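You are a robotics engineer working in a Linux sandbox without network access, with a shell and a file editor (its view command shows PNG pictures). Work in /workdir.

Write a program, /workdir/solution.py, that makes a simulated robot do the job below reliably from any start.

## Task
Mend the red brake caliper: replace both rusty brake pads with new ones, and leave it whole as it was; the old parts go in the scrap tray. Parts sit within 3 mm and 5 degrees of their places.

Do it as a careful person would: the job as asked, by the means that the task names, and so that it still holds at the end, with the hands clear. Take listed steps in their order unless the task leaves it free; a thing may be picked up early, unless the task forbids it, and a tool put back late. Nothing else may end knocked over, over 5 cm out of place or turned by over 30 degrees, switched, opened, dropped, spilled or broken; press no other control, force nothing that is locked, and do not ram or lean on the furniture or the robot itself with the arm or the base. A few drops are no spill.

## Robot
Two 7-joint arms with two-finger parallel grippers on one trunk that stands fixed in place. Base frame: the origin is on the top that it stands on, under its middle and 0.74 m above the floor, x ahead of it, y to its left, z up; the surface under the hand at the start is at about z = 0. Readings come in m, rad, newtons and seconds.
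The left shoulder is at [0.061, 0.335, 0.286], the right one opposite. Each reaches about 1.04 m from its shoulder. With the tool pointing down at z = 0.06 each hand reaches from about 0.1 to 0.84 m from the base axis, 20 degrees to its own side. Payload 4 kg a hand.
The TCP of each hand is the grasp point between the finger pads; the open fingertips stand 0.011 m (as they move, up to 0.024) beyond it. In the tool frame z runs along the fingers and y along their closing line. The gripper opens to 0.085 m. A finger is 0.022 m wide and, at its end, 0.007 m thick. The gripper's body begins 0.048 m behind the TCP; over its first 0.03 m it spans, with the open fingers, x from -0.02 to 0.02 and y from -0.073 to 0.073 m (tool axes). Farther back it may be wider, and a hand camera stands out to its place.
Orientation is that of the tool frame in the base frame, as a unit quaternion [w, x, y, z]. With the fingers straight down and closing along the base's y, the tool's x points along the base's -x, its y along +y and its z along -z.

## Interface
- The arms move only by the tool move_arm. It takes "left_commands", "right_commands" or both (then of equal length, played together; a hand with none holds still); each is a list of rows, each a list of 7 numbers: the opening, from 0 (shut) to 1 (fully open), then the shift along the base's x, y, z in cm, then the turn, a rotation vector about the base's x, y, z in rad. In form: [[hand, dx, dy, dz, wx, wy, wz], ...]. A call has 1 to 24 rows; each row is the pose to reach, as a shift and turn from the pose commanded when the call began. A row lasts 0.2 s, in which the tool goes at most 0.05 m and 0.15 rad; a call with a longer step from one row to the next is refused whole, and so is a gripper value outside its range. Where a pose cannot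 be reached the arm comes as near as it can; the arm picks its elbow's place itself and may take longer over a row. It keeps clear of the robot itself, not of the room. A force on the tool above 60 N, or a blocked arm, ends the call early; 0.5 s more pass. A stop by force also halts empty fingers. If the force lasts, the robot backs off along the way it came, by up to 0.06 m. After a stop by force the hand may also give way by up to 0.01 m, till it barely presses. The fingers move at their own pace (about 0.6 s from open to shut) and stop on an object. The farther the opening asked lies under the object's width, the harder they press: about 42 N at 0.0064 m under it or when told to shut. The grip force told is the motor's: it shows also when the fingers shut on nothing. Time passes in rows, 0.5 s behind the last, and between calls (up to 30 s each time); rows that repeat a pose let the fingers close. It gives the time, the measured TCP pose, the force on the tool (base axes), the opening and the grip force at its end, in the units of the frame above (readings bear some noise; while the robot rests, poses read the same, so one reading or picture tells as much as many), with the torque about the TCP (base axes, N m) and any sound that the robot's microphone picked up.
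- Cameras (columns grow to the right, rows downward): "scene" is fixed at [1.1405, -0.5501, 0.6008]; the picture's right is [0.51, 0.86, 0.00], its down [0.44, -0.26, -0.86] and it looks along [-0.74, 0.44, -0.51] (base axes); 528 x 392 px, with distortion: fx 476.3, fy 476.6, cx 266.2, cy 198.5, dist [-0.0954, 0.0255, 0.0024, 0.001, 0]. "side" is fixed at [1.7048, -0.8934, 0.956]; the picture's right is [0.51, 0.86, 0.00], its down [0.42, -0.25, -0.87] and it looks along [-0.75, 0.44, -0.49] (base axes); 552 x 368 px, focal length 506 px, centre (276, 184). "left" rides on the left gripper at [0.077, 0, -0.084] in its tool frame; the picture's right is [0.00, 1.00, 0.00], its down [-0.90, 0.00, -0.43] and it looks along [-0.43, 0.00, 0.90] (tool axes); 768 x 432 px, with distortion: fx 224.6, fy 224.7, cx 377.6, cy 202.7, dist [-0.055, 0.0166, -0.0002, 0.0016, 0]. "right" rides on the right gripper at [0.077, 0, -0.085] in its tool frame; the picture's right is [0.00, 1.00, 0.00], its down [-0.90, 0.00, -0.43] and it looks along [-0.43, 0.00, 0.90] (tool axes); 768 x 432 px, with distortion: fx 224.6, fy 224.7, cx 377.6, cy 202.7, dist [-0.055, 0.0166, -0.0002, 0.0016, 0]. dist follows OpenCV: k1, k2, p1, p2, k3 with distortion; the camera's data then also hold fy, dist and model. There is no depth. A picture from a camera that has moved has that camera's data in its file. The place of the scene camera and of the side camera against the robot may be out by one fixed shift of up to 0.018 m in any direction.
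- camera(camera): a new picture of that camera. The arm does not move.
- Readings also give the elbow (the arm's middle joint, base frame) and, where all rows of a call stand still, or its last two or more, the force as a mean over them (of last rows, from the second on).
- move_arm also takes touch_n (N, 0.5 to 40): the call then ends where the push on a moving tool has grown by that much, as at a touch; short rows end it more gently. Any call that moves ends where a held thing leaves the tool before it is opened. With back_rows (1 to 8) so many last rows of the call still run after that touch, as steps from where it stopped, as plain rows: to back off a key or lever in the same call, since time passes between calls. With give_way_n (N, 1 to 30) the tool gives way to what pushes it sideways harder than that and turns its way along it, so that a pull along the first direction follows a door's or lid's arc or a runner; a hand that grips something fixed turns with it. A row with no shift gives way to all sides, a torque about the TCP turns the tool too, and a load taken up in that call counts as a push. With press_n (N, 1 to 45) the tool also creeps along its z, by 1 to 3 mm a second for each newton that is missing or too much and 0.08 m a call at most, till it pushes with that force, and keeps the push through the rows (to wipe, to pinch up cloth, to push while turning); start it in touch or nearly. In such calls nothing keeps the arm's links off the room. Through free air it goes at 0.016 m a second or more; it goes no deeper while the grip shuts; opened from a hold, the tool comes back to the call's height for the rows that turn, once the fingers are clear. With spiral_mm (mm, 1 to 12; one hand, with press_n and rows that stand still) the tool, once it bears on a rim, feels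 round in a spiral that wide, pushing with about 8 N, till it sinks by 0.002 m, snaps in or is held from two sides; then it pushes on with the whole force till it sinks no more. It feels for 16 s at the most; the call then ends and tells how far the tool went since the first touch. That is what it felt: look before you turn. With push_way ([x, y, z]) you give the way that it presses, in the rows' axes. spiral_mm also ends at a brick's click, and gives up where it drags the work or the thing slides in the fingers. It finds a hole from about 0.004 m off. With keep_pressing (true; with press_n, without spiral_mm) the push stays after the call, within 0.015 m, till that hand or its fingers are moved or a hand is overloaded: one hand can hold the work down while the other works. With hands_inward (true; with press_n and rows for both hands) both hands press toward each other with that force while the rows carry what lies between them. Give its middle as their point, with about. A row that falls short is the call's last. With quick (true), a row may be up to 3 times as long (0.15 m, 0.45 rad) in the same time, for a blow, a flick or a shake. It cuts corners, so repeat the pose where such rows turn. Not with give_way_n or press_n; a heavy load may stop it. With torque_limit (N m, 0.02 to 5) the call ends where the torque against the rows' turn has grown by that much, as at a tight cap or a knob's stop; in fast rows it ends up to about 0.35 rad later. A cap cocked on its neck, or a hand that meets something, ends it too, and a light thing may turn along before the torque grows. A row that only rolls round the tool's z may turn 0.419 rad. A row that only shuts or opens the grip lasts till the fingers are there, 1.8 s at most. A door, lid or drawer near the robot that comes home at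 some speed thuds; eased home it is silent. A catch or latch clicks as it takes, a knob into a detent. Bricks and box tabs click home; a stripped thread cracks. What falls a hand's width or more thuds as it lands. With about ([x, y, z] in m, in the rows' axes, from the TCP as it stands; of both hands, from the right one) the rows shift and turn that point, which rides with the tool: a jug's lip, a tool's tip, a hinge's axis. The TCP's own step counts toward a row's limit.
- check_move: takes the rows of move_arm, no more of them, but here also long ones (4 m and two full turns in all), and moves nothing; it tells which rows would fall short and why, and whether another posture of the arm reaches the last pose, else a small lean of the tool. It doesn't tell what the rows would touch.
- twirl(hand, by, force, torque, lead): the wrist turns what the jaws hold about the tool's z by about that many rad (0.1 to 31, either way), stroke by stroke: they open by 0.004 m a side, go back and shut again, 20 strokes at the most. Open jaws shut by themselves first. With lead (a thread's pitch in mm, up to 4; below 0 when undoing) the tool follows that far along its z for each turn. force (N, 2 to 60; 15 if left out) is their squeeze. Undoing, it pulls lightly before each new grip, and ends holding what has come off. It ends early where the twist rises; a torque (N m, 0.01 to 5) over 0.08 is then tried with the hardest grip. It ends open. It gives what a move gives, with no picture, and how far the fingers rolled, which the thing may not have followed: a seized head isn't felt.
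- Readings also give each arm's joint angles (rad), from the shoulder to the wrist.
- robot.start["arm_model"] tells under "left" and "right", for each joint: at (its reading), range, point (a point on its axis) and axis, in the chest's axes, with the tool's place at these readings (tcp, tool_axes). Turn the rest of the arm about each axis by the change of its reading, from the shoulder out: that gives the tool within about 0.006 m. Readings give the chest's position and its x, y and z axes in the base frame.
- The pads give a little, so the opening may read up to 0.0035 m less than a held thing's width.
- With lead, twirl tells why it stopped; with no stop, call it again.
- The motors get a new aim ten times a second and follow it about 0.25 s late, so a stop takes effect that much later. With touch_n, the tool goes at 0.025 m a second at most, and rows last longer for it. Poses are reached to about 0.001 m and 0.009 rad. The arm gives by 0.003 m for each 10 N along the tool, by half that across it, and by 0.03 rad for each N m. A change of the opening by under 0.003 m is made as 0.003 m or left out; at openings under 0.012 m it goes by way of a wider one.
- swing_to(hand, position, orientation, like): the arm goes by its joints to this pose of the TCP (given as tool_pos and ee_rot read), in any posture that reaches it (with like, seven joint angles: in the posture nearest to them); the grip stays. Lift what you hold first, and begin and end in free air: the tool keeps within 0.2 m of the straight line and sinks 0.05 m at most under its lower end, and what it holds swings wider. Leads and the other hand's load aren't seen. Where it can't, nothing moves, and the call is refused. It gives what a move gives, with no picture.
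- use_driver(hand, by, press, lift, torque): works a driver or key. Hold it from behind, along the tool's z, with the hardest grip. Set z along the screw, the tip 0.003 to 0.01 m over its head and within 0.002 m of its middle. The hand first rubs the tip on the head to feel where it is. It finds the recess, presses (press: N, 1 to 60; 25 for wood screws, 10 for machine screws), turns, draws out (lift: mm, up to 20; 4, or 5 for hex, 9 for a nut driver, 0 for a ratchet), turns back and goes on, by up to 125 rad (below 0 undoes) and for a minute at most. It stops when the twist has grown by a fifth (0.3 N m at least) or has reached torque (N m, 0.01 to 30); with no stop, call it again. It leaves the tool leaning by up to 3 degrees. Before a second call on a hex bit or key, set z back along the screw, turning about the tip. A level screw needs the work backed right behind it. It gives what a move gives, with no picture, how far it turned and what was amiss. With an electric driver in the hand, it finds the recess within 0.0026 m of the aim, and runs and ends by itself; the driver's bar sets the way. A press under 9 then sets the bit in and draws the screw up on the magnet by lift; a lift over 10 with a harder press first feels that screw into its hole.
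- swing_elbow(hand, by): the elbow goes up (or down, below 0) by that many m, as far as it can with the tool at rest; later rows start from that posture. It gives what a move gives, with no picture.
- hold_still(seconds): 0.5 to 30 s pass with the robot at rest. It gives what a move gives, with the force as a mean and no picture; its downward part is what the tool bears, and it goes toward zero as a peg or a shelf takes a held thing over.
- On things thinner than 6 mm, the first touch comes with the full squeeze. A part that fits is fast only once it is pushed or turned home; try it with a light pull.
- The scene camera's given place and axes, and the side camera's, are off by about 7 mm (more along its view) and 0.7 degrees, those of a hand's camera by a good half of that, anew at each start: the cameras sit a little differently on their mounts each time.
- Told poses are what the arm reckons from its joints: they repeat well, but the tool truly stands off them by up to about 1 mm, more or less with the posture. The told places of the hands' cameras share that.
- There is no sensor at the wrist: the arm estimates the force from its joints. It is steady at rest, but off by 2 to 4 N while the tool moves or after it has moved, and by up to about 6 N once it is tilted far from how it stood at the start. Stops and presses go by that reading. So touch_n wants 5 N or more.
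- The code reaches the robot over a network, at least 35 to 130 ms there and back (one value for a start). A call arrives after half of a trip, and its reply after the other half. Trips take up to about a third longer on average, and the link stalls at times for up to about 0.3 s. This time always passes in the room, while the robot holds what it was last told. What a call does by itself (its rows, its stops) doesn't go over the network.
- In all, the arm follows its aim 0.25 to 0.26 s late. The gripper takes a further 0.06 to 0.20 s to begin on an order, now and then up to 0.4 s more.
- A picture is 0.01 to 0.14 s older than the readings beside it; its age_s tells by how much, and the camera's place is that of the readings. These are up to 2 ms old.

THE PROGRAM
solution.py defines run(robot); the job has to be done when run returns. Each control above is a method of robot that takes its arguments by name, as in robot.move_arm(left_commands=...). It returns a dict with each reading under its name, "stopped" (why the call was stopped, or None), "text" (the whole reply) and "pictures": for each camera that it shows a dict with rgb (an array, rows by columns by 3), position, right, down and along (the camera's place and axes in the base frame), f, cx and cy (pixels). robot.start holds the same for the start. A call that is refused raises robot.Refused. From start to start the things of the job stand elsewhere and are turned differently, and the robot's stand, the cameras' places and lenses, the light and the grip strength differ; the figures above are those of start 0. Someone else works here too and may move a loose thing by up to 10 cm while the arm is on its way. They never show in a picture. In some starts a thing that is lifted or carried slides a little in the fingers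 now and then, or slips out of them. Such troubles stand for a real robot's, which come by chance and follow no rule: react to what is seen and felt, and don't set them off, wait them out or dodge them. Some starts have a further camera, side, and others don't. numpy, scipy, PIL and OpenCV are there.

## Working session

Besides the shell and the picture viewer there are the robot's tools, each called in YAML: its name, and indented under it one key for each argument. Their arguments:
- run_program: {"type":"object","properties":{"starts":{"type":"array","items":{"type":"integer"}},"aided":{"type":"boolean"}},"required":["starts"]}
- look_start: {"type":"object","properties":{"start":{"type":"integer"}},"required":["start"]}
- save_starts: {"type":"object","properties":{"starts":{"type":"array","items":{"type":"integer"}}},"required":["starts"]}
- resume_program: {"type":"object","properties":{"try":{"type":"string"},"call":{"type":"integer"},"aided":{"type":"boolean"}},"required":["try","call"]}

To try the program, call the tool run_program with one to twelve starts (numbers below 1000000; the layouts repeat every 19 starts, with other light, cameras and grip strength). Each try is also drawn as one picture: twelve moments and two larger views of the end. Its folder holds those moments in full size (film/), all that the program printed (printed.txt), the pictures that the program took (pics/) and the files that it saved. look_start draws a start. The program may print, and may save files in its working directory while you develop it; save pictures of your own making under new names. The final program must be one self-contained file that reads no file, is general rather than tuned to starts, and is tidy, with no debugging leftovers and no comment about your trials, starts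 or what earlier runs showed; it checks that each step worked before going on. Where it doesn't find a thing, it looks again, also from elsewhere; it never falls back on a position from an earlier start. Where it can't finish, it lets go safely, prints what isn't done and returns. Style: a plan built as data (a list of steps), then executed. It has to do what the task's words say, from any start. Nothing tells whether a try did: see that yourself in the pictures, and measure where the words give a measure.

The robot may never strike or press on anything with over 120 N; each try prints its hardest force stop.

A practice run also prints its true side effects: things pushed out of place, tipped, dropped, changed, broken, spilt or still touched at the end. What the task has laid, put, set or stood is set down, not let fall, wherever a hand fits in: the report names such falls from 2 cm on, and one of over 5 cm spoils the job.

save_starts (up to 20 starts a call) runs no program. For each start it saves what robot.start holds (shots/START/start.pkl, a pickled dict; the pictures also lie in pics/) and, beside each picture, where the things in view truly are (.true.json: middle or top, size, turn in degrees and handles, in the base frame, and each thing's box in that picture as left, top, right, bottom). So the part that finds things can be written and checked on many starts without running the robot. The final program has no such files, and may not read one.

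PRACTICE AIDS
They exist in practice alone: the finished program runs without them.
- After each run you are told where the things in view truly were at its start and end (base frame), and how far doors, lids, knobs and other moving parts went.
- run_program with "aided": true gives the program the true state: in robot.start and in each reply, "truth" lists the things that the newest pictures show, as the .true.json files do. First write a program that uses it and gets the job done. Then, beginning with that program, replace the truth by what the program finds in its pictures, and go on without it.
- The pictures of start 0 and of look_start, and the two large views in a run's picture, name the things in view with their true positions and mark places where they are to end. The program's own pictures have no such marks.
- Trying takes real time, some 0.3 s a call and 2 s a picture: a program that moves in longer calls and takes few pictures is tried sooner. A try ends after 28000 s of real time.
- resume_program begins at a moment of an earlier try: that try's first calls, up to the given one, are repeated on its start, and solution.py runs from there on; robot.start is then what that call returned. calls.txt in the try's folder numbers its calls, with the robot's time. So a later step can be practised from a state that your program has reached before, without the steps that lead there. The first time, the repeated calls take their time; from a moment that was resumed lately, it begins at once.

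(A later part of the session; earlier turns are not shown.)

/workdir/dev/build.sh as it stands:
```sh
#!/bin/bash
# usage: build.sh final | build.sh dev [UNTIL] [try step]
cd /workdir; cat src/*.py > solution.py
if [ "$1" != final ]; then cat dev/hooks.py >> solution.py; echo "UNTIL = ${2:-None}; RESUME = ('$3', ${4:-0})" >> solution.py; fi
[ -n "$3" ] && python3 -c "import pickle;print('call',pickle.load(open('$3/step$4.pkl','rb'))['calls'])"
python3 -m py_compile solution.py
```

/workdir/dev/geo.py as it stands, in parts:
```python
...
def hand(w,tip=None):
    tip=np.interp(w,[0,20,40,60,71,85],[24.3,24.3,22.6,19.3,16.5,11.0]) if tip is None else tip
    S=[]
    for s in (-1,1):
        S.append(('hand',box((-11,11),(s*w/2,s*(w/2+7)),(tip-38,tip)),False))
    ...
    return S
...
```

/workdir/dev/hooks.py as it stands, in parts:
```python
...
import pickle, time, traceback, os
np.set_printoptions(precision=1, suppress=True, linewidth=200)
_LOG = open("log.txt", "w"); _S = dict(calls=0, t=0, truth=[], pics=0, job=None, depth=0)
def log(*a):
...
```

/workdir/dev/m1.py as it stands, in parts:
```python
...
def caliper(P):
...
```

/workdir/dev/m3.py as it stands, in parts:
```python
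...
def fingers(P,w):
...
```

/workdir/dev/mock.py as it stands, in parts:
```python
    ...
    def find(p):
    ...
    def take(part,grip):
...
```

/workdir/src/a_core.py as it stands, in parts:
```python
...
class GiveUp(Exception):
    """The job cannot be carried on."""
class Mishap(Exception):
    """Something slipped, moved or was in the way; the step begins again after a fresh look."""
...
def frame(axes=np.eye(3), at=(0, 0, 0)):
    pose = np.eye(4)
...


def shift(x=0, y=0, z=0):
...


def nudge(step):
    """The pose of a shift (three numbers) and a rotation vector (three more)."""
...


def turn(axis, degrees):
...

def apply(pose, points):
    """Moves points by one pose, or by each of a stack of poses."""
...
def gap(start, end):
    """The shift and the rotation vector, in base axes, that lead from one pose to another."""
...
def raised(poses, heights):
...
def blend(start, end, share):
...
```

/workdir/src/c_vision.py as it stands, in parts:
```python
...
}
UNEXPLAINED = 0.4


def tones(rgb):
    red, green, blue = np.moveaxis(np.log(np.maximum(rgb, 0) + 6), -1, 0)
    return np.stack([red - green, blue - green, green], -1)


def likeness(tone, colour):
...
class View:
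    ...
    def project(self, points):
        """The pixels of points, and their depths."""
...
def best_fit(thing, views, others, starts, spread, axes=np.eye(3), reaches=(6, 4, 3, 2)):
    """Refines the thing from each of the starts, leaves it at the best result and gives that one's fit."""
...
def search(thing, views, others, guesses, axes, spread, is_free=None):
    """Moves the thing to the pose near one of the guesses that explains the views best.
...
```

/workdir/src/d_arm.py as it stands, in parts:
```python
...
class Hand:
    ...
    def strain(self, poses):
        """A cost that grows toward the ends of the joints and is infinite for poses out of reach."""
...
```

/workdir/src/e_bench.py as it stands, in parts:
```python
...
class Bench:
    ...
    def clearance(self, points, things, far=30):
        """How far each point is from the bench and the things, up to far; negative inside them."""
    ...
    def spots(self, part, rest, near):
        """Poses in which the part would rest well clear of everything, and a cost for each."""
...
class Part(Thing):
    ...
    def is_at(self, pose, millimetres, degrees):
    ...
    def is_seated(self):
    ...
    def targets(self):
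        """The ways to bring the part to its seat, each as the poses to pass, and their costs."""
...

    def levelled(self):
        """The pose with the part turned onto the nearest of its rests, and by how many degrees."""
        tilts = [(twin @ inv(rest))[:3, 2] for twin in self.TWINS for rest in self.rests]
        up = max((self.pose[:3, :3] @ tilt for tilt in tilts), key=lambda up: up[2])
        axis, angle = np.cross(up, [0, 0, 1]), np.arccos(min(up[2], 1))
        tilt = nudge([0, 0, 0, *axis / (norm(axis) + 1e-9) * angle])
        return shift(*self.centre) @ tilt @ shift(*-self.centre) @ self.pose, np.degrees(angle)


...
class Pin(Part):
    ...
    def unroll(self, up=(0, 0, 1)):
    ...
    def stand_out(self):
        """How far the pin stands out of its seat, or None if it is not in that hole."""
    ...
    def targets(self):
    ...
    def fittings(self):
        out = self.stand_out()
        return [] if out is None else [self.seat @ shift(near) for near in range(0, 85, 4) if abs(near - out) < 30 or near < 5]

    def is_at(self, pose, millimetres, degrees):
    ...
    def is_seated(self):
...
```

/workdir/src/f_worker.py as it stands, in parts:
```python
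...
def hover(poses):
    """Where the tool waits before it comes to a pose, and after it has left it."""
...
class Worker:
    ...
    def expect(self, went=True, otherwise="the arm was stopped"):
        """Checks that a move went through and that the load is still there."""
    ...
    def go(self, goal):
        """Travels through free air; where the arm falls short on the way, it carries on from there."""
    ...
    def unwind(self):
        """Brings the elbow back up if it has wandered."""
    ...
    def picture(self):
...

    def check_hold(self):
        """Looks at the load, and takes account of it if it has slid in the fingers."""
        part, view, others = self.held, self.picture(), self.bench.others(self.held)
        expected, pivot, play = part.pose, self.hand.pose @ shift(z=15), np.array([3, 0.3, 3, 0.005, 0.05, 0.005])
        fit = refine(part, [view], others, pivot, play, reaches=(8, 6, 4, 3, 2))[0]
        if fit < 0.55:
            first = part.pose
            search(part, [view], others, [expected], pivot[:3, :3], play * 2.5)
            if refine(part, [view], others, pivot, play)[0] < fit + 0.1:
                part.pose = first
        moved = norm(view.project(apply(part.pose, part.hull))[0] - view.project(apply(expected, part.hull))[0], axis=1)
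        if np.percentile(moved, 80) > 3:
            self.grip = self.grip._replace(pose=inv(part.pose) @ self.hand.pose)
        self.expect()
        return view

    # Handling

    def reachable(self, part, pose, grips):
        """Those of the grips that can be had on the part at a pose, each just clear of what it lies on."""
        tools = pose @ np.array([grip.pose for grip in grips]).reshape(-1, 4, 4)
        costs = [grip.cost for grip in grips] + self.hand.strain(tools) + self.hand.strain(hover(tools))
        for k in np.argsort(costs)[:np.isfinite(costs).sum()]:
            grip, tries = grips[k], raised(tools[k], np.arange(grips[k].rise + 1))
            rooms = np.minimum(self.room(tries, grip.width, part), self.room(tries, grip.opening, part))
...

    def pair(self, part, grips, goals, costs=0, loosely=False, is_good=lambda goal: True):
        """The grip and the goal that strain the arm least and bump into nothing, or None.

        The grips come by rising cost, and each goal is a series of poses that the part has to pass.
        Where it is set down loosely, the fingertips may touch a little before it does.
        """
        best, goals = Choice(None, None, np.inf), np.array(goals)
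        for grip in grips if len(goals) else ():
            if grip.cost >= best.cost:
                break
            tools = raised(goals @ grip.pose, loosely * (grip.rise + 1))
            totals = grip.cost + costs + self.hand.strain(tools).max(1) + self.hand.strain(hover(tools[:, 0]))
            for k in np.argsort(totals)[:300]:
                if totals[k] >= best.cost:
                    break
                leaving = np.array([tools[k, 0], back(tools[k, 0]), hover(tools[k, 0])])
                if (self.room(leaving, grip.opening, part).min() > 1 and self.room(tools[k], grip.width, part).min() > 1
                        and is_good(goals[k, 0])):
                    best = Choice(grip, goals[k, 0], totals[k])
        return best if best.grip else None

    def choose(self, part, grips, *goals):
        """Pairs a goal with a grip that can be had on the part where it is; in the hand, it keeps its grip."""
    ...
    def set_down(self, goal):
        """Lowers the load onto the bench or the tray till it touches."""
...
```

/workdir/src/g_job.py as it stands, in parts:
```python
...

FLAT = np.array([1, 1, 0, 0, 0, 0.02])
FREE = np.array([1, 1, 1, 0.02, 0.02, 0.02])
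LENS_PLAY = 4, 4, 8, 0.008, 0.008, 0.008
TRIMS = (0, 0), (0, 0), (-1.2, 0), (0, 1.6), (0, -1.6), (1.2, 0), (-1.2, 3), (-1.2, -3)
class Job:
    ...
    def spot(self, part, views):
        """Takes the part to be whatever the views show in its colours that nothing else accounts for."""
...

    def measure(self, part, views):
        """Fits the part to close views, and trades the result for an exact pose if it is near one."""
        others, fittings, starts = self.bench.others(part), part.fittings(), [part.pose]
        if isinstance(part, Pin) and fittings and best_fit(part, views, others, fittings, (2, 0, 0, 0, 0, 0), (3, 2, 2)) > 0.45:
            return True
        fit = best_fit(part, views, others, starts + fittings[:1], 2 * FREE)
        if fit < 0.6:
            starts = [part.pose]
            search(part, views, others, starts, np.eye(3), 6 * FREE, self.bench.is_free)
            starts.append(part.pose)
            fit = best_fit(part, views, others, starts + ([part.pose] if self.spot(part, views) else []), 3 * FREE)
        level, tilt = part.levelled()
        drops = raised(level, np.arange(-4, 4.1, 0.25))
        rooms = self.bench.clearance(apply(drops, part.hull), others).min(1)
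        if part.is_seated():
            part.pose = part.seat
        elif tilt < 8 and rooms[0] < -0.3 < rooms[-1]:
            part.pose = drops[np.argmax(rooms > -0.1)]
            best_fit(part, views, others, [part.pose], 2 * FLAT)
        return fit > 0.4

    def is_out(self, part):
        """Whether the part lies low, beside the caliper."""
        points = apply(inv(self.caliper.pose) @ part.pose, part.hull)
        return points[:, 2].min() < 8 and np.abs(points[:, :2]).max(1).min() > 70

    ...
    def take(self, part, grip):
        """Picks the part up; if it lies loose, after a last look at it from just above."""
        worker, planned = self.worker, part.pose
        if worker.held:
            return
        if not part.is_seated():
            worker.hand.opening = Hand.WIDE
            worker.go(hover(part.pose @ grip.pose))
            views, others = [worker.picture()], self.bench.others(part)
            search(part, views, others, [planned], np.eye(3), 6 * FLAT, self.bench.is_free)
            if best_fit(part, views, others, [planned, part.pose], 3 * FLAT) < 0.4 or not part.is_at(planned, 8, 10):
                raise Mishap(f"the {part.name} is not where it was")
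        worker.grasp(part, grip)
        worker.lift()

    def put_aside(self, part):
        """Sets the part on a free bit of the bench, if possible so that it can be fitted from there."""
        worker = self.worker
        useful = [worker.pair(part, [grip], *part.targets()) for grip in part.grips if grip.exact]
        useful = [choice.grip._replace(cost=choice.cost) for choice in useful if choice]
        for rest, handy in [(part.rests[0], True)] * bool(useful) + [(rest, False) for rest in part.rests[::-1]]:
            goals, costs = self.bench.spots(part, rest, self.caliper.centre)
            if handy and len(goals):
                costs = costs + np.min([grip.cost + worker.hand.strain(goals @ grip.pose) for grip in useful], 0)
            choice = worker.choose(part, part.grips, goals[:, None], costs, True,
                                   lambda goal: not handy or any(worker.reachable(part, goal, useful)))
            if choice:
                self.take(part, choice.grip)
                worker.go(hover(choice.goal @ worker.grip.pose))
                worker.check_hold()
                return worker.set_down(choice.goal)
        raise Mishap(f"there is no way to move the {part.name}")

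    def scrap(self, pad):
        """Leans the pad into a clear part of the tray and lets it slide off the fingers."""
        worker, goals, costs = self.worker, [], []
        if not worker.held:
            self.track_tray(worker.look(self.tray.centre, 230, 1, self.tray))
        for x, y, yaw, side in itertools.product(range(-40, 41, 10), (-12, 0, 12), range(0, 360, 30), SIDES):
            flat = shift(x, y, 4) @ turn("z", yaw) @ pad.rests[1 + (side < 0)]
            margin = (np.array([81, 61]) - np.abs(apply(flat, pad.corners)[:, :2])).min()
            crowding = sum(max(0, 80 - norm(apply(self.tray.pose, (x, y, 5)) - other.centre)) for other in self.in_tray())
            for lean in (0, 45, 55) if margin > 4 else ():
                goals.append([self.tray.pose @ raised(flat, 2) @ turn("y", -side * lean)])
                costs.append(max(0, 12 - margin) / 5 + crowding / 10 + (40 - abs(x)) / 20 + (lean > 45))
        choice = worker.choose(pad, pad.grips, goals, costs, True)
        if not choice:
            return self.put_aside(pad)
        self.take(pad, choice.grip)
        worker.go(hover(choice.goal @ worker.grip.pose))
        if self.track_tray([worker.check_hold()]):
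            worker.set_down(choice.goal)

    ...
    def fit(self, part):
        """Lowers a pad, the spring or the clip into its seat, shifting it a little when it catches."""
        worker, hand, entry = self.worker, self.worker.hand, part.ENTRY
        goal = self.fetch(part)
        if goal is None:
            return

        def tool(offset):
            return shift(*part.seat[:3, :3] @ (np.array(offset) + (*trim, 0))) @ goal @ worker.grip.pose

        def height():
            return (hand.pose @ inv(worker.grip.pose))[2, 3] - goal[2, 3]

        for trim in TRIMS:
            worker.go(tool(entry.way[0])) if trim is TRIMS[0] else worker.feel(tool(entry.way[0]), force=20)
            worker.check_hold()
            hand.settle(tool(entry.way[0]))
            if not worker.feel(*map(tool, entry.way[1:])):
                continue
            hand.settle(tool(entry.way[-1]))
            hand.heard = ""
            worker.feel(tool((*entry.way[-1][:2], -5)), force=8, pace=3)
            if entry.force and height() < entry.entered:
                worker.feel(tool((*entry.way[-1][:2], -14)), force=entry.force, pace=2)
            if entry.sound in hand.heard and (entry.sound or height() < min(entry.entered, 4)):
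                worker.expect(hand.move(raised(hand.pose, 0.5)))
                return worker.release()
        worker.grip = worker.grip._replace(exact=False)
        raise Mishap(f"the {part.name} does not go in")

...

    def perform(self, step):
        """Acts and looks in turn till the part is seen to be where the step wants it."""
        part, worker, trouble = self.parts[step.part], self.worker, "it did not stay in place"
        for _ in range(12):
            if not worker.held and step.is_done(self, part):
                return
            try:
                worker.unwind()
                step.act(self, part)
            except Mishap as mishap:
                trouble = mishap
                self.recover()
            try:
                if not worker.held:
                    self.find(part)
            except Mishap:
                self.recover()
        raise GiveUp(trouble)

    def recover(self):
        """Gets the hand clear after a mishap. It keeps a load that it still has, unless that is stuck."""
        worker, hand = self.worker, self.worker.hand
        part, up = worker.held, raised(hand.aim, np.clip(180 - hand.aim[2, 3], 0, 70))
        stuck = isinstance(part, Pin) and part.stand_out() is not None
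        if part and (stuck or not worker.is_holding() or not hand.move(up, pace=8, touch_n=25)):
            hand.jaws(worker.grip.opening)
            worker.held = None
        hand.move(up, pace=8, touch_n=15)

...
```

View /workdir/pics/a.png

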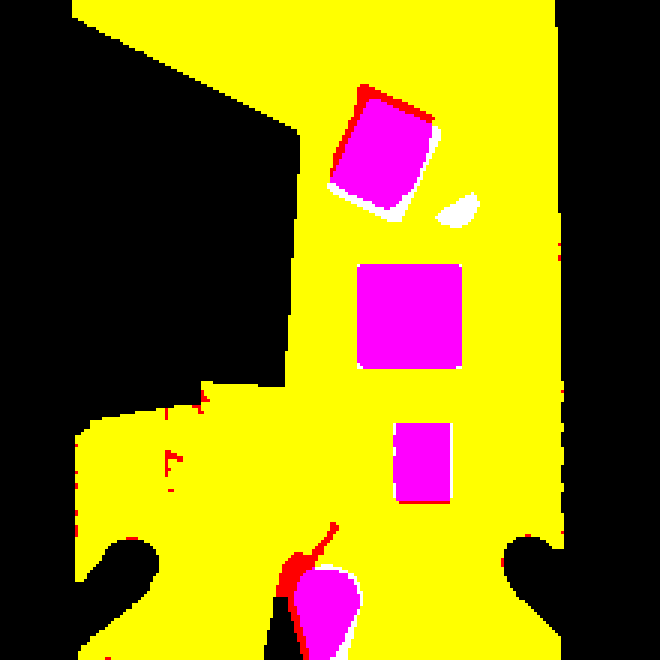

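```bash
cd /workdir && python3 - <<'EOF'
def sub(path, old, new, count=1):
    s=open(path).read()
    assert old in s, (path, old[:60])
    open(path,'w').write(s.replace(old,new) if count==0 else s.replace(old,new,count))
def between(path,a,b,new):
    s=open(path).read(); i=s.index(a); j=s.index(b,i)
    open(path,'w').write(s[:i]+new+s[j:])
open('dev/ed.py','w').write('''def sub(path, old, new, count=1):
    path='/workdir/src/'+path; s=open(path).read()
    assert old in s, (path, old[:60])
    open(path,'w').write(s.replace(old,new) if count==0 else s.replace(old,new,count))
def between(path,a,b,new):
    path='/workdir/src/'+path; s=open(path).read(); i=s.index(a); j=s.index(b,i)
    open(path,'w').write(s[:i]+new+s[j:])
''')
exec(open('dev/ed.py').read())

between('f_worker.py','    def check_hold(self):','    # Handling','''    def check_hold(self):
        """Looks at the load, and takes account of it if it has slid in the fingers."""
        part, view, others = self.held, self.picture(), self.bench.others(self.held)
        expected, (pivot, play) = part.pose, part.slides(self.hand.pose)
        search(part, [view], others, [expected], pivot[:3, :3], 2 * play + SLACK)
        best_fit(part, [view], others, [part.pose], play + SLACK, pivot[:3, :3], (4, 3, 2))
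        slide = gap(np.eye(4), inv(pivot) @ part.pose @ inv(expected) @ pivot) * (play > 0)
        seen = pivot @ nudge(slide) @ inv(pivot) @ expected
        moved = norm(view.project(apply(seen, part.hull))[0] - view.project(apply(expected, part.hull))[0], axis=1)
        if np.percentile(moved, 80) > 3.5:
            self.grip = self.grip._replace(pose=inv(seen) @ self.hand.pose)
        self.expect()
        return view

''')
sub('c_vision.py','UNEXPLAINED = 0.4\n','''UNEXPLAINED = 0.4

# How far a thing may shift along and turn about each axis in a fit.
FLAT = np.array([1, 1, 0, 0, 0, 0.02])
FREE = np.array([1, 1, 1, 0.02, 0.02, 0.02])
SLACK = np.array([0.5, 0.5, 0.5, 0.004, 0.004, 0.004])
ALONG = np.array([1, 0, 0, 0, 0, 0])
''')
sub('g_job.py','''FLAT = np.array([1, 1, 0, 0, 0, 0.02])
FREE = np.array([1, 1, 1, 0.02, 0.02, 0.02])
''','')
sub('e_bench.py','''    def levelled(self):
        """The pose with''','''    def slides(self, tool):
        """A pivot, and how far the part is likely to slide along and turn about its axes in the fingers."""
        return tool @ shift(z=15), np.array([2, 0, 2, 0, 0.02, 0])

    def levelled(self):
        """The pose with''')
sub('e_bench.py','''    def levelled(self):
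        self.unroll()''','''    def slides(self, tool):
        return self.pose, 5 * ALONG

    def levelled(self):
        self.unroll()''')
sub('e_bench.py','for near in range(0, 85, 4) if abs(near - out) < 30 or near < 5]','for near in range(0, 88, 2)]')
between('g_job.py','    def measure(self, part, views):','    def is_out(self','''    def measure(self, part, views):
        """Fits the part to close views, and trades the result for an exact pose if it is near one."""
        others, fittings, believed = self.bench.others(part), part.fittings(), part.pose
        if isinstance(part, Pin) and fittings:
            gain = search(part, views, others, fittings, part.seat[:3, :3], ALONG + SLACK)[0]
            if gain > 0.12 and best_fit(part, views, others, [part.pose], 2 * ALONG + SLACK, part.seat[:3, :3], (3, 2, 2)) > 0.4:
                part.pose = part.seat @ shift(part.stand_out() or 0)
                return True
        search(part, views, others, [believed], np.eye(3), 4 * FREE, self.bench.is_free)
        fit = best_fit(part, views, others, [part.pose, believed, *fittings[:1]], 2 * FREE)
        if fit < 0.6:
            starts = [part.pose]
            fit = best_fit(part, views, others, starts + ([part.pose] if self.spot(part, views) else []), 3 * FREE)
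        level, tilt = part.levelled()
        drops = raised(level, np.arange(-5, 12, 0.25))
        rooms = self.bench.clearance(apply(drops, part.hull), others).min(1)
        if part.is_seated():
            part.pose = part.seat
        elif tilt < 9 and rooms[0] < -0.3 < rooms[-1]:
            search(part, views, others, [drops[np.argmax(rooms > -0.1)]], np.eye(3), 2 * FLAT, self.bench.is_free)
            best_fit(part, views, others, [part.pose], 2 * FLAT, reaches=(3, 2, 2))
        return fit > 0.4

''')
sub('g_job.py','''            if best_fit(part, views, others, [planned, part.pose], 3 * FLAT) < 0.4 or not part.is_at(planned, 8, 10):
                raise Mishap(f"the {part.name} is not where it was")
''','''            if best_fit(part, views, others, [planned, part.pose], 3 * FLAT) < 0.35 or not part.is_at(planned, 6, 8):
                raise Mishap(f"the {part.name} is not where it was")
            part.pose = blend(planned, part.pose, 1 / 3)
''')
sub('g_job.py','''            choice = worker.choose(part, part.grips, goals[:, None], costs, True,
                                   lambda goal: not handy or any(worker.reachable(part, goal, useful)))
''','''            choice = worker.choose(part, part.grips, goals[:, None], costs, True, lambda goal: not handy or all(
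                any(worker.reachable(part, goal @ nudge(jog), useful)) for jog in np.vstack([5 * FLAT, -5 * FLAT]) ))
''')
EOF
python3 - <<'EOF'
exec(open('/workdir/dev/ed.py').read())
between('g_job.py','    def put_aside(self, part):','    def scrap(self','''    def put_aside(self, part):
        """Sets the part on a free bit of the bench, if possible so that it can be fitted from there."""
        worker = self.worker
        useful = [worker.pair(part, [grip], *part.targets()) for grip in part.grips if grip.exact]
        useful = [choice.grip._replace(cost=choice.cost) for choice in useful if choice]

        def is_handy(goal):
            jogs = [shift(*goal[:3, 3] + (x, y, 0)) @ turn("z", x * y / 9) @ frame(goal[:3, :3]) for x in (-6, 6) for y in (-6, 6)]
            return all(any(worker.reachable(part, jog, useful)) for jog in jogs)

        for rest, handy in [(part.rests[0], True)] * bool(useful) + [(rest, False) for rest in part.rests[::-1]]:
            goals, costs = self.bench.spots(part, rest, self.caliper.centre)
            costs = costs + 3 * (not worker.held) * (norm(goals[:, :2, 3] - part.pose[:2, 3], axis=1) < 25)
            if handy and len(goals):
                costs = costs + np.min([grip.cost + worker.hand.strain(goals @ grip.pose) for grip in useful], 0)
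            choice = worker.choose(part, part.grips, goals[:, None], costs, True, is_handy if handy else None)
            if choice:
                self.take(part, choice.grip)
                worker.go(hover(choice.goal @ worker.grip.pose))
                worker.check_hold()
                return worker.set_down(choice.goal)
        raise Mishap(f"there is no way to move the {part.name}")

''')
sub('f_worker.py','is_good=lambda goal: True','is_good=None')
sub('f_worker.py','and is_good(goals[k, 0])):','and (not is_good or is_good(goals[k, 0]))):')
sub('g_job.py','if entry.force and height() < entry.entered:','if entry.force and height() < entry.entered and "snap" not in hand.heard:')
between('g_job.py','    def perform(self, step):','    def recover(self','''    def perform(self, step):
        """Looks and acts in turn till the part is seen to be where the step wants it."""
        part, worker, trouble = self.parts[step.part], self.worker, "it did not stay in place"
        for _ in range(14):
            try:
                worker.unwind()
                if not worker.held:
                    self.find(part)
                    if step.is_done(self, part):
                        return
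                step.act(self, part)
            except Mishap as mishap:
                trouble = mishap
                self.recover()
        raise GiveUp(trouble)

''')
EOF
sed -i 's/^np.set_printoptions(precision=1/import warnings; warnings.filterwarnings("ignore", message="Gimbal")\nnp.set_printoptions(precision=1/' dev/hooks.py
dev/build.sh dev; sed -n 1,60p dev/mock.py
```

```text
exec(open('/workdir/dev/lib.py').read())
np.set_printoptions(precision=1,suppress=True,linewidth=190)
L=pickle.load(open('/workdir/dev/lenses.pkl','rb'))
def mock(s,verbose=True):
    st=pickle.load(open(f'/workdir/shots/{s}/start.pkl','rb'))
    class R: start=st; Refused=ValueError
    job=Job(R); C=true_caliper(s); job.caliper.pose=C; job.rack.pose=C@shift(-240,-20)
    vs=[V(f,L[s]) for f in sorted(glob.glob(f'/workdir/runs/019_start{s}/[oc]?.pkl'))]
    tt=[t for v in vs for t in v.truth if t['name']=='scrap tray'][0]; job.tray.pose=shift(*1e3*np.array(tt['centre'][:2]))@turn('z',tt['yaw'])
    hand=min(job.hands,key=lambda h:norm(C[:2,3]-h.shoulder[:2])); w=job.worker=Worker(hand,job.bench,job.mast)
    job.parts['first new pad'].pose,job.parts['second new pad'].pose=sorted((job.rack.pose@x for x in RACK_SLOTS),key=lambda x:norm(x[:3,3]-hand.shoulder))
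    job.fill_seats(); job.bench.learn(vs); S=dict(rows=0,bad=0,w=0,worst=99)
    def play(poses,**k):
        P=np.array(poses); a=hand.posture(P); room=np.minimum(a-hand.limits[:,0],hand.limits[:,1]-a); room[:,3]=np.minimum(room[:,3],a[:,3]-0.1)
        if room.min()<0: print('      UNREACHABLE',P[room.min(1).argmin()][:3,3],a[room.min(1).argmin()])
        m=job.bench.clearance(apply(P,hand_points(round(hand.width))),[job.mast]).min()
        if m<-12: print('      mast/hill',m,P[-1][:3,3])
        S['rows']+=len(poses); hand.aim=hand.pose=poses[-1]; hand.angles=a[-1]; hand.width=max(hand.opening,S['w']); hand.heard='snap'; return True
    hand.play=play; hand.swing=lambda g:play([g]); hand.opening=85; play([shift(400,hand.shoulder[1],380)@turn('z',180)@DOWN])
    g0=w.grasp
    def grasp(part,grip): S['w']=grip.width; g0(part,grip)
    w.grasp=grasp; w.picture=lambda:None; w.check_hold=lambda:w.expect(); job.track_tray=lambda v:True
    r0=w.release
    def release(): w.expect(); r0(); S['w']=0
    w.release=release
    def set_down(goal):
        p=w.held; hand.move(goal@w.grip.pose); w.release(); p.pose=p.levelled()[0] if 'old' not in p.name else goal@turn('y',np.degrees(np.arcsin(goal[2,2]))*-np.sign(goal[2,0]))
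        p.pose=raised(p.pose,-apply(p.pose,p.corners)[:,2].min()+3*('old' in p.name))
    w.set_down=set_down
    f0=w.feel
    def feel(*g,**k):
        r=f0(*g,**k); p=w.held
        if p is not None and p.seat is not None and p.is_at(p.seat,16,5) and p.pose[2,3]<p.seat[2,3]-1: hand.move(raised(hand.aim,p.seat[2,3]-p.pose[2,3])); w.expect()
        return r
    w.feel=feel
    def shove(ax,d): hand.move(ax@shift(-d)@inv(ax)@hand.aim)
    w.shove=shove
    def find(p):
        n=len(w.look(p.centre,170,2,p))
        if n<2: print('      views',n)
        if isinstance(p,Pin): p.unroll()
        if p.is_seated(): p.pose=p.seat
    job.find=find
    def take(part,grip):
        if not w.held: w.grasp(part,grip); w.lift()
    job.take=take; c0=w.choose
    def choose(part,*a,**k):
        t=time.time(); r=c0(part,*a,**k)
        if not r: print('   none')
        elif verbose:
            A=(w.held.pose if w.held else part.pose)@r[0].pose; B=r[1]@r[0].pose
            print('   grip',r[0].pose[:3,3],'w',r[0].width,'c %.1f'%r[0].cost,'z',A[:3,2],'goal',r[1][:3,3],'z',B[:3,2],'strain %.1f'%hand.strain(B),'%.1fs'%(time.time()-t))
        return r
    w.choose=choose; t0=time.time()
    for step in PLAN:
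        if verbose: print(step.words)
        try: job.perform(step)
        except GiveUp as e: print('GIVE UP',step.words,e); break
    print('start',s,'rows',S['rows'],'cpu %.0f'%(time.time()-t0)); return job
if __name__=='__main__':
```

```bash
cd /workdir && cat > dev/sum.py <<'EOF'
import sys,re,glob,os
import numpy as np
def vec(s): return np.array([float(x) for x in s.split()])
for d in [d for a in sys.argv[1:] for d in sorted(glob.glob(f'/workdir/runs/{a}*'),key=lambda d:(d.split('_start')[0],int(d.split('_start')[1])))]:
    L=open(d+'/log.txt').read().split('\n'); print('##',os.path.basename(d)); steps=[]; cur='survey'; grasps=0
    for l in L:
        if '=====' in l: steps.append(grasps); grasps=0; cur=l.split('===== ')[1].split(' cpu')[0]
        grasps+='grasped' in l
        m=re.search(r'err \[([^\]]*)\]',l); e=np.linalg.norm(vec(m.group(1))) if m else 0
        short=re.sub(r'\s+',' ',re.sub(r'ypr \[[^\]]*\]','',l))[:170]
        if any(k in l for k in ('MISHAP','REFUSED','Traceback','Error','slow','left the tool','thud','end cpu','force above','blocked')) or ('measure' in l and (e>2.5 or 'False' in l)) or (' hold ' in l and e>3):
            print('  ',cur[-18:],'|',short)
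    print('   grasps',steps[1:]+[grasps])
EOF
python3 dev/sum.py 023; python3 dev/mock.py q 1 6 2>&1 | tail
```

```text
## 023_start0
   he second pin home |  496 892.5 hold second pin [ 567.6 -107.6 92.3] seat [95.2 -0.3 -3.7] err [-2.4 0.4 -2.7] true yaw 89.0 tilt 90 grip [ 5.8 0.1 24.3] w 6.10
   he second pin home |  511 910.3 hold second pin [ 556.8 -107.7 94.8] seat [84.4 -0.5 -1.2] err [-3.2 0.3 -2.2] true yaw 95.0 tilt 91 grip [ 5.8 0.1 24.3] w 6.10
   he second pin home |  516 919.8 hold second pin [ 479.6 -280.1 74.2] err [-2.4 -0.1 -2.8] true yaw 87.0 tilt 89 grip [ 5.8 0.1 24.3] w 6.10
   he second pin home |  526 936.7 measure second pin True [ 482.2 -278.4 -3. ] err [-0.8 1.6 -7. ] true yaw 82.0 tilt 88
   he second pin home |  533 953.3 measure second pin True [ 482.3 -277.6 -4.7] err [-0.7 2.4 -8.7] true yaw 82.0 tilt 88
   he second pin home |  540 970.6 measure second pin True [ 482.8 -278.3 -3.3] err [-0.2 1.7 -7.3] true yaw 82.0 tilt 88
   he second pin home |  547 987.5 measure second pin True [ 482. -277.6 -5. ] err [-1. 2.4 -9. ] true yaw 82.0 tilt 88
   he second pin home |  554 1006.0 measure second pin True [ 482.9 -277. -5.5] err [-0.1 3. -9.5] true yaw 82.0 tilt 88
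   he second pin home |  574 1045.8 hold second pin [ 566.1 -107.8 94.7] seat [93.7 -0.6 -1.3] err [-2.9 0.2 -1.3] true yaw 92.0 tilt 90 grip [ 5.7 0.2 22.4] w 5.60
   snap the clip on |  752 1347.5 end cpu 62.77 pics 95
   grasps [1, 2, 2, 1, 1, 1, 2, 1, 1, 1, 2, 4]
start 1 rows 2877 cpu 5
   none
start 6 rows 2649 cpu 6
```

run_program:
  starts: [1,3,6,11]
  aided: true

```text
start 1: the program ran to its end; ended at 398 s after 231 calls; force stops 0; side effects: none; picture: runs/024_start1/film.png
truly, at the start (base frame, m): new brake pad middle [0.145, 0.202, 0.036], turned -90.0 degrees; new brake pad middle [0.145, 0.138, 0.036], turned -90.0 degrees; cross spring middle [0.165, -0.07, 0.095], turned -90.0 degrees; pad pin middle [0.138, -0.072, 0.096], turned 178.0 degrees; pad pin middle [0.192, -0.072, 0.096], turned 178.0 degrees; pin clip middle [0.165, -0.029, 0.106], turned -90.0 degrees; rusty brake pad middle [0.165, -0.048, 0.072], turned -90.0 degrees; rusty brake pad middle [0.165, -0.092, 0.072], turned 90.0 degrees; scrap top [0.224, -0.352, 0.004], turned -105.0 degrees; leaflet middle [0.43, 0.022, 0.133], turned -89.0 degrees; scrap tray middle [0.224, -0.352, 0.015], turned -105.0 degrees
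truly, at the end (base frame, m): new brake pad middle [0.145, 0.202, 0.036], turned -90.0 degrees; new brake pad middle [0.145, 0.138, 0.036], turned -90.0 degrees; cross spring middle [0.165, -0.07, 0.095], turned -90.0 degrees; pad pin middle [0.221, 0.06, 0.004], turned 84.0 degrees; pad pin middle [0.027, 0.162, 0.004], turned 7.0 degrees; pin clip middle [0.26, 0.301, 0.003], turned -91.0 degrees; rusty brake pad middle [0.164, -0.049, 0.072], turned -91.0 degrees; rusty brake pad middle [0.165, -0.092, 0.072], turned 90.0 degrees; scrap top [0.224, -0.352, 0.004], turned -105.0 degrees; leaflet middle [0.43, 0.022, 0.133], turned -89.0 degrees
Stopped, because the arm cannot get there. Not done: draw the second pin; lift the spring off; scrap the first old pad; scrap the second old pad; fit the first new pad; fit the second new pad; put the spring back; push the first pin home; push the second pin home; snap the clip on.

start 3: the program ran to its end; ended at 1432 s after 780 calls; force stops 0; side effects: none; picture: runs/024_start3/film.png
truly, at the start (base frame, m): new brake pad middle [0.198, -0.155, 0.036], turned 0.0 degrees; new brake pad middle [0.262, -0.155, 0.036], turned 0.0 degrees; cross spring middle [0.47, -0.135, 0.095], turned 0.0 degrees; pad pin middle [0.472, -0.162, 0.096], turned -92.0 degrees; pad pin middle [0.472, -0.108, 0.096], turned -92.0 degrees; pin clip middle [0.429, -0.135, 0.106], turned 0.0 degrees; rusty brake pad middle [0.448, -0.135, 0.072], turned 0.0 degrees; rusty brake pad middle [0.492, -0.135, 0.072], turned 180.0 degrees; scrap top [0.68, -0.135, 0.004], turned -20.0 degrees; leaflet middle [0.415, 0.112, 0.133], turned -11.0 degrees
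truly, at the end (base frame, m): new brake pad middle [0.489, -0.136, 0.072], turned 180.0 degrees; new brake pad middle [0.26, -0.28, 0.008], turned -3.0 degrees; cross spring middle [0.601, -0.278, 0.012], turned 90.0 degrees; pad pin middle [0.461, -0.279, 0.004], turned -82.0 degrees; pad pin middle [0.34, -0.201, 0.004], turned -17.0 degrees; pin clip middle [0.741, 0.059, 0.003], turned -120.0 degrees; rusty brake pad middle [0.646, -0.145, 0.011], turned 175.0 degrees; rusty brake pad middle [0.719, -0.118, 0.008], turned 80.0 degrees; scrap top [0.681, -0.136, 0.004], turned -19.0 degrees; scrap tray middle [0.681, -0.136, 0.015], turned -19.0 degrees; leaflet middle [0.415, 0.112, 0.133], turned -11.0 degrees
Stopped, because the second new pad slipped out of the fingers. Not done: fit the second new pad; put the spring back; push the first pin home; push the second pin home; snap the clip on.

start 6: the program ran to its end; ended at 1335 s after 754 calls; force stops 0; side effects: none; picture: runs/024_start6/film.png
truly, at the start (base frame, m): new brake pad middle [0.802, 0.155, 0.036], turned 180.0 degrees; new brake pad middle [0.738, 0.155, 0.036], turned 180.0 degrees; cross spring middle [0.53, 0.135, 0.095], turned 180.0 degrees; pad pin middle [0.528, 0.162, 0.096], turned 88.0 degrees; pad pin middle [0.528, 0.108, 0.096], turned 88.0 degrees; pin clip middle [0.571, 0.135, 0.106], turned 180.0 degrees; rusty brake pad middle [0.552, 0.135, 0.072], turned 180.0 degrees; rusty brake pad middle [0.508, 0.135, 0.072], turned 0.0 degrees; scrap top [0.256, 0.244, 0.004], turned -162.0 degrees; leaflet middle [0.57, -0.138, 0.133], turned -169.0 degrees; scrap tray middle [0.256, 0.244, 0.015], turned -162.0 degrees
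truly, at the end (base frame, m): new brake pad middle [0.549, 0.136, 0.072], turned 180.0 degrees; new brake pad middle [0.511, 0.136, 0.072], turned 0.0 degrees; cross spring middle [0.53, 0.135, 0.095], turned -180.0 degrees; pad pin middle [0.5, 0.162, 0.096], turned 72.0 degrees; pad pin middle [0.381, 0.119, 0.004], turned -8.0 degrees; pin clip middle [0.665, 0.116, 0.003], turned -172.0 degrees; rusty brake pad middle [0.292, 0.245, 0.008], turned -157.0 degrees; rusty brake pad middle [0.215, 0.255, 0.008], turned 108.0 degrees; scrap top [0.255, 0.244, 0.004], turned -162.0 degrees; scrap tray middle [0.255, 0.244, 0.015], turned -162.0 degrees; leaflet middle [0.57, -0.138, 0.133], turned -169.0 degrees
Stopped, because the first pin is out of reach. Not done: push the first pin home; push the second pin home; snap the clip on.

start 11: the program ran to its end; ended at 1372 s after 874 calls; force stops 0; side effects: bc pad left is still touched; picture: runs/024_start11/film.png
truly, at the start (base frame, m): new brake pad middle [0.198, -0.155, 0.036], turned 0.0 degrees; new brake pad middle [0.262, -0.155, 0.036], turned 0.0 degrees; cross spring middle [0.47, -0.135, 0.095], turned 0.0 degrees; pad pin middle [0.472, -0.162, 0.096], turned -92.0 degrees; pad pin middle [0.472, -0.108, 0.096], turned -92.0 degrees; pin clip middle [0.429, -0.135, 0.106], turned 0.0 degrees; rusty brake pad middle [0.448, -0.135, 0.072], turned 0.0 degrees; rusty brake pad middle [0.492, -0.135, 0.072], turned 180.0 degrees; scrap top [0.748, -0.127, 0.004], turned -6.0 degrees; leaflet middle [0.352, 0.15, 0.133], turned 12.0 degrees
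truly, at the end (base frame, m): new brake pad middle [0.341, -0.282, 0.108], turned -150.0 degrees; new brake pad middle [0.261, -0.155, 0.036], turned 0.0 degrees; cross spring middle [0.581, -0.28, 0.012], turned -30.0 degrees; pad pin middle [0.46, -0.282, 0.004], turned 85.0 degrees; pad pin middle [0.542, 0.0, 0.004], turned 87.0 degrees; pin clip middle [0.68, -0.279, 0.003], turned 180.0 degrees; rusty brake pad middle [0.726, -0.141, 0.011], turned 64.0 degrees; rusty brake pad middle [0.776, -0.101, 0.008], turned 91.0 degrees; scrap top [0.748, -0.127, 0.004], turned -6.0 degrees; leaflet middle [0.352, 0.15, 0.133], turned 12.0 degrees
Stopped, because the way down is blocked. Not done: fit the first new pad; fit the second new pad; put the spring back; push the first pin home; push the second pin home; snap the clip on.
```

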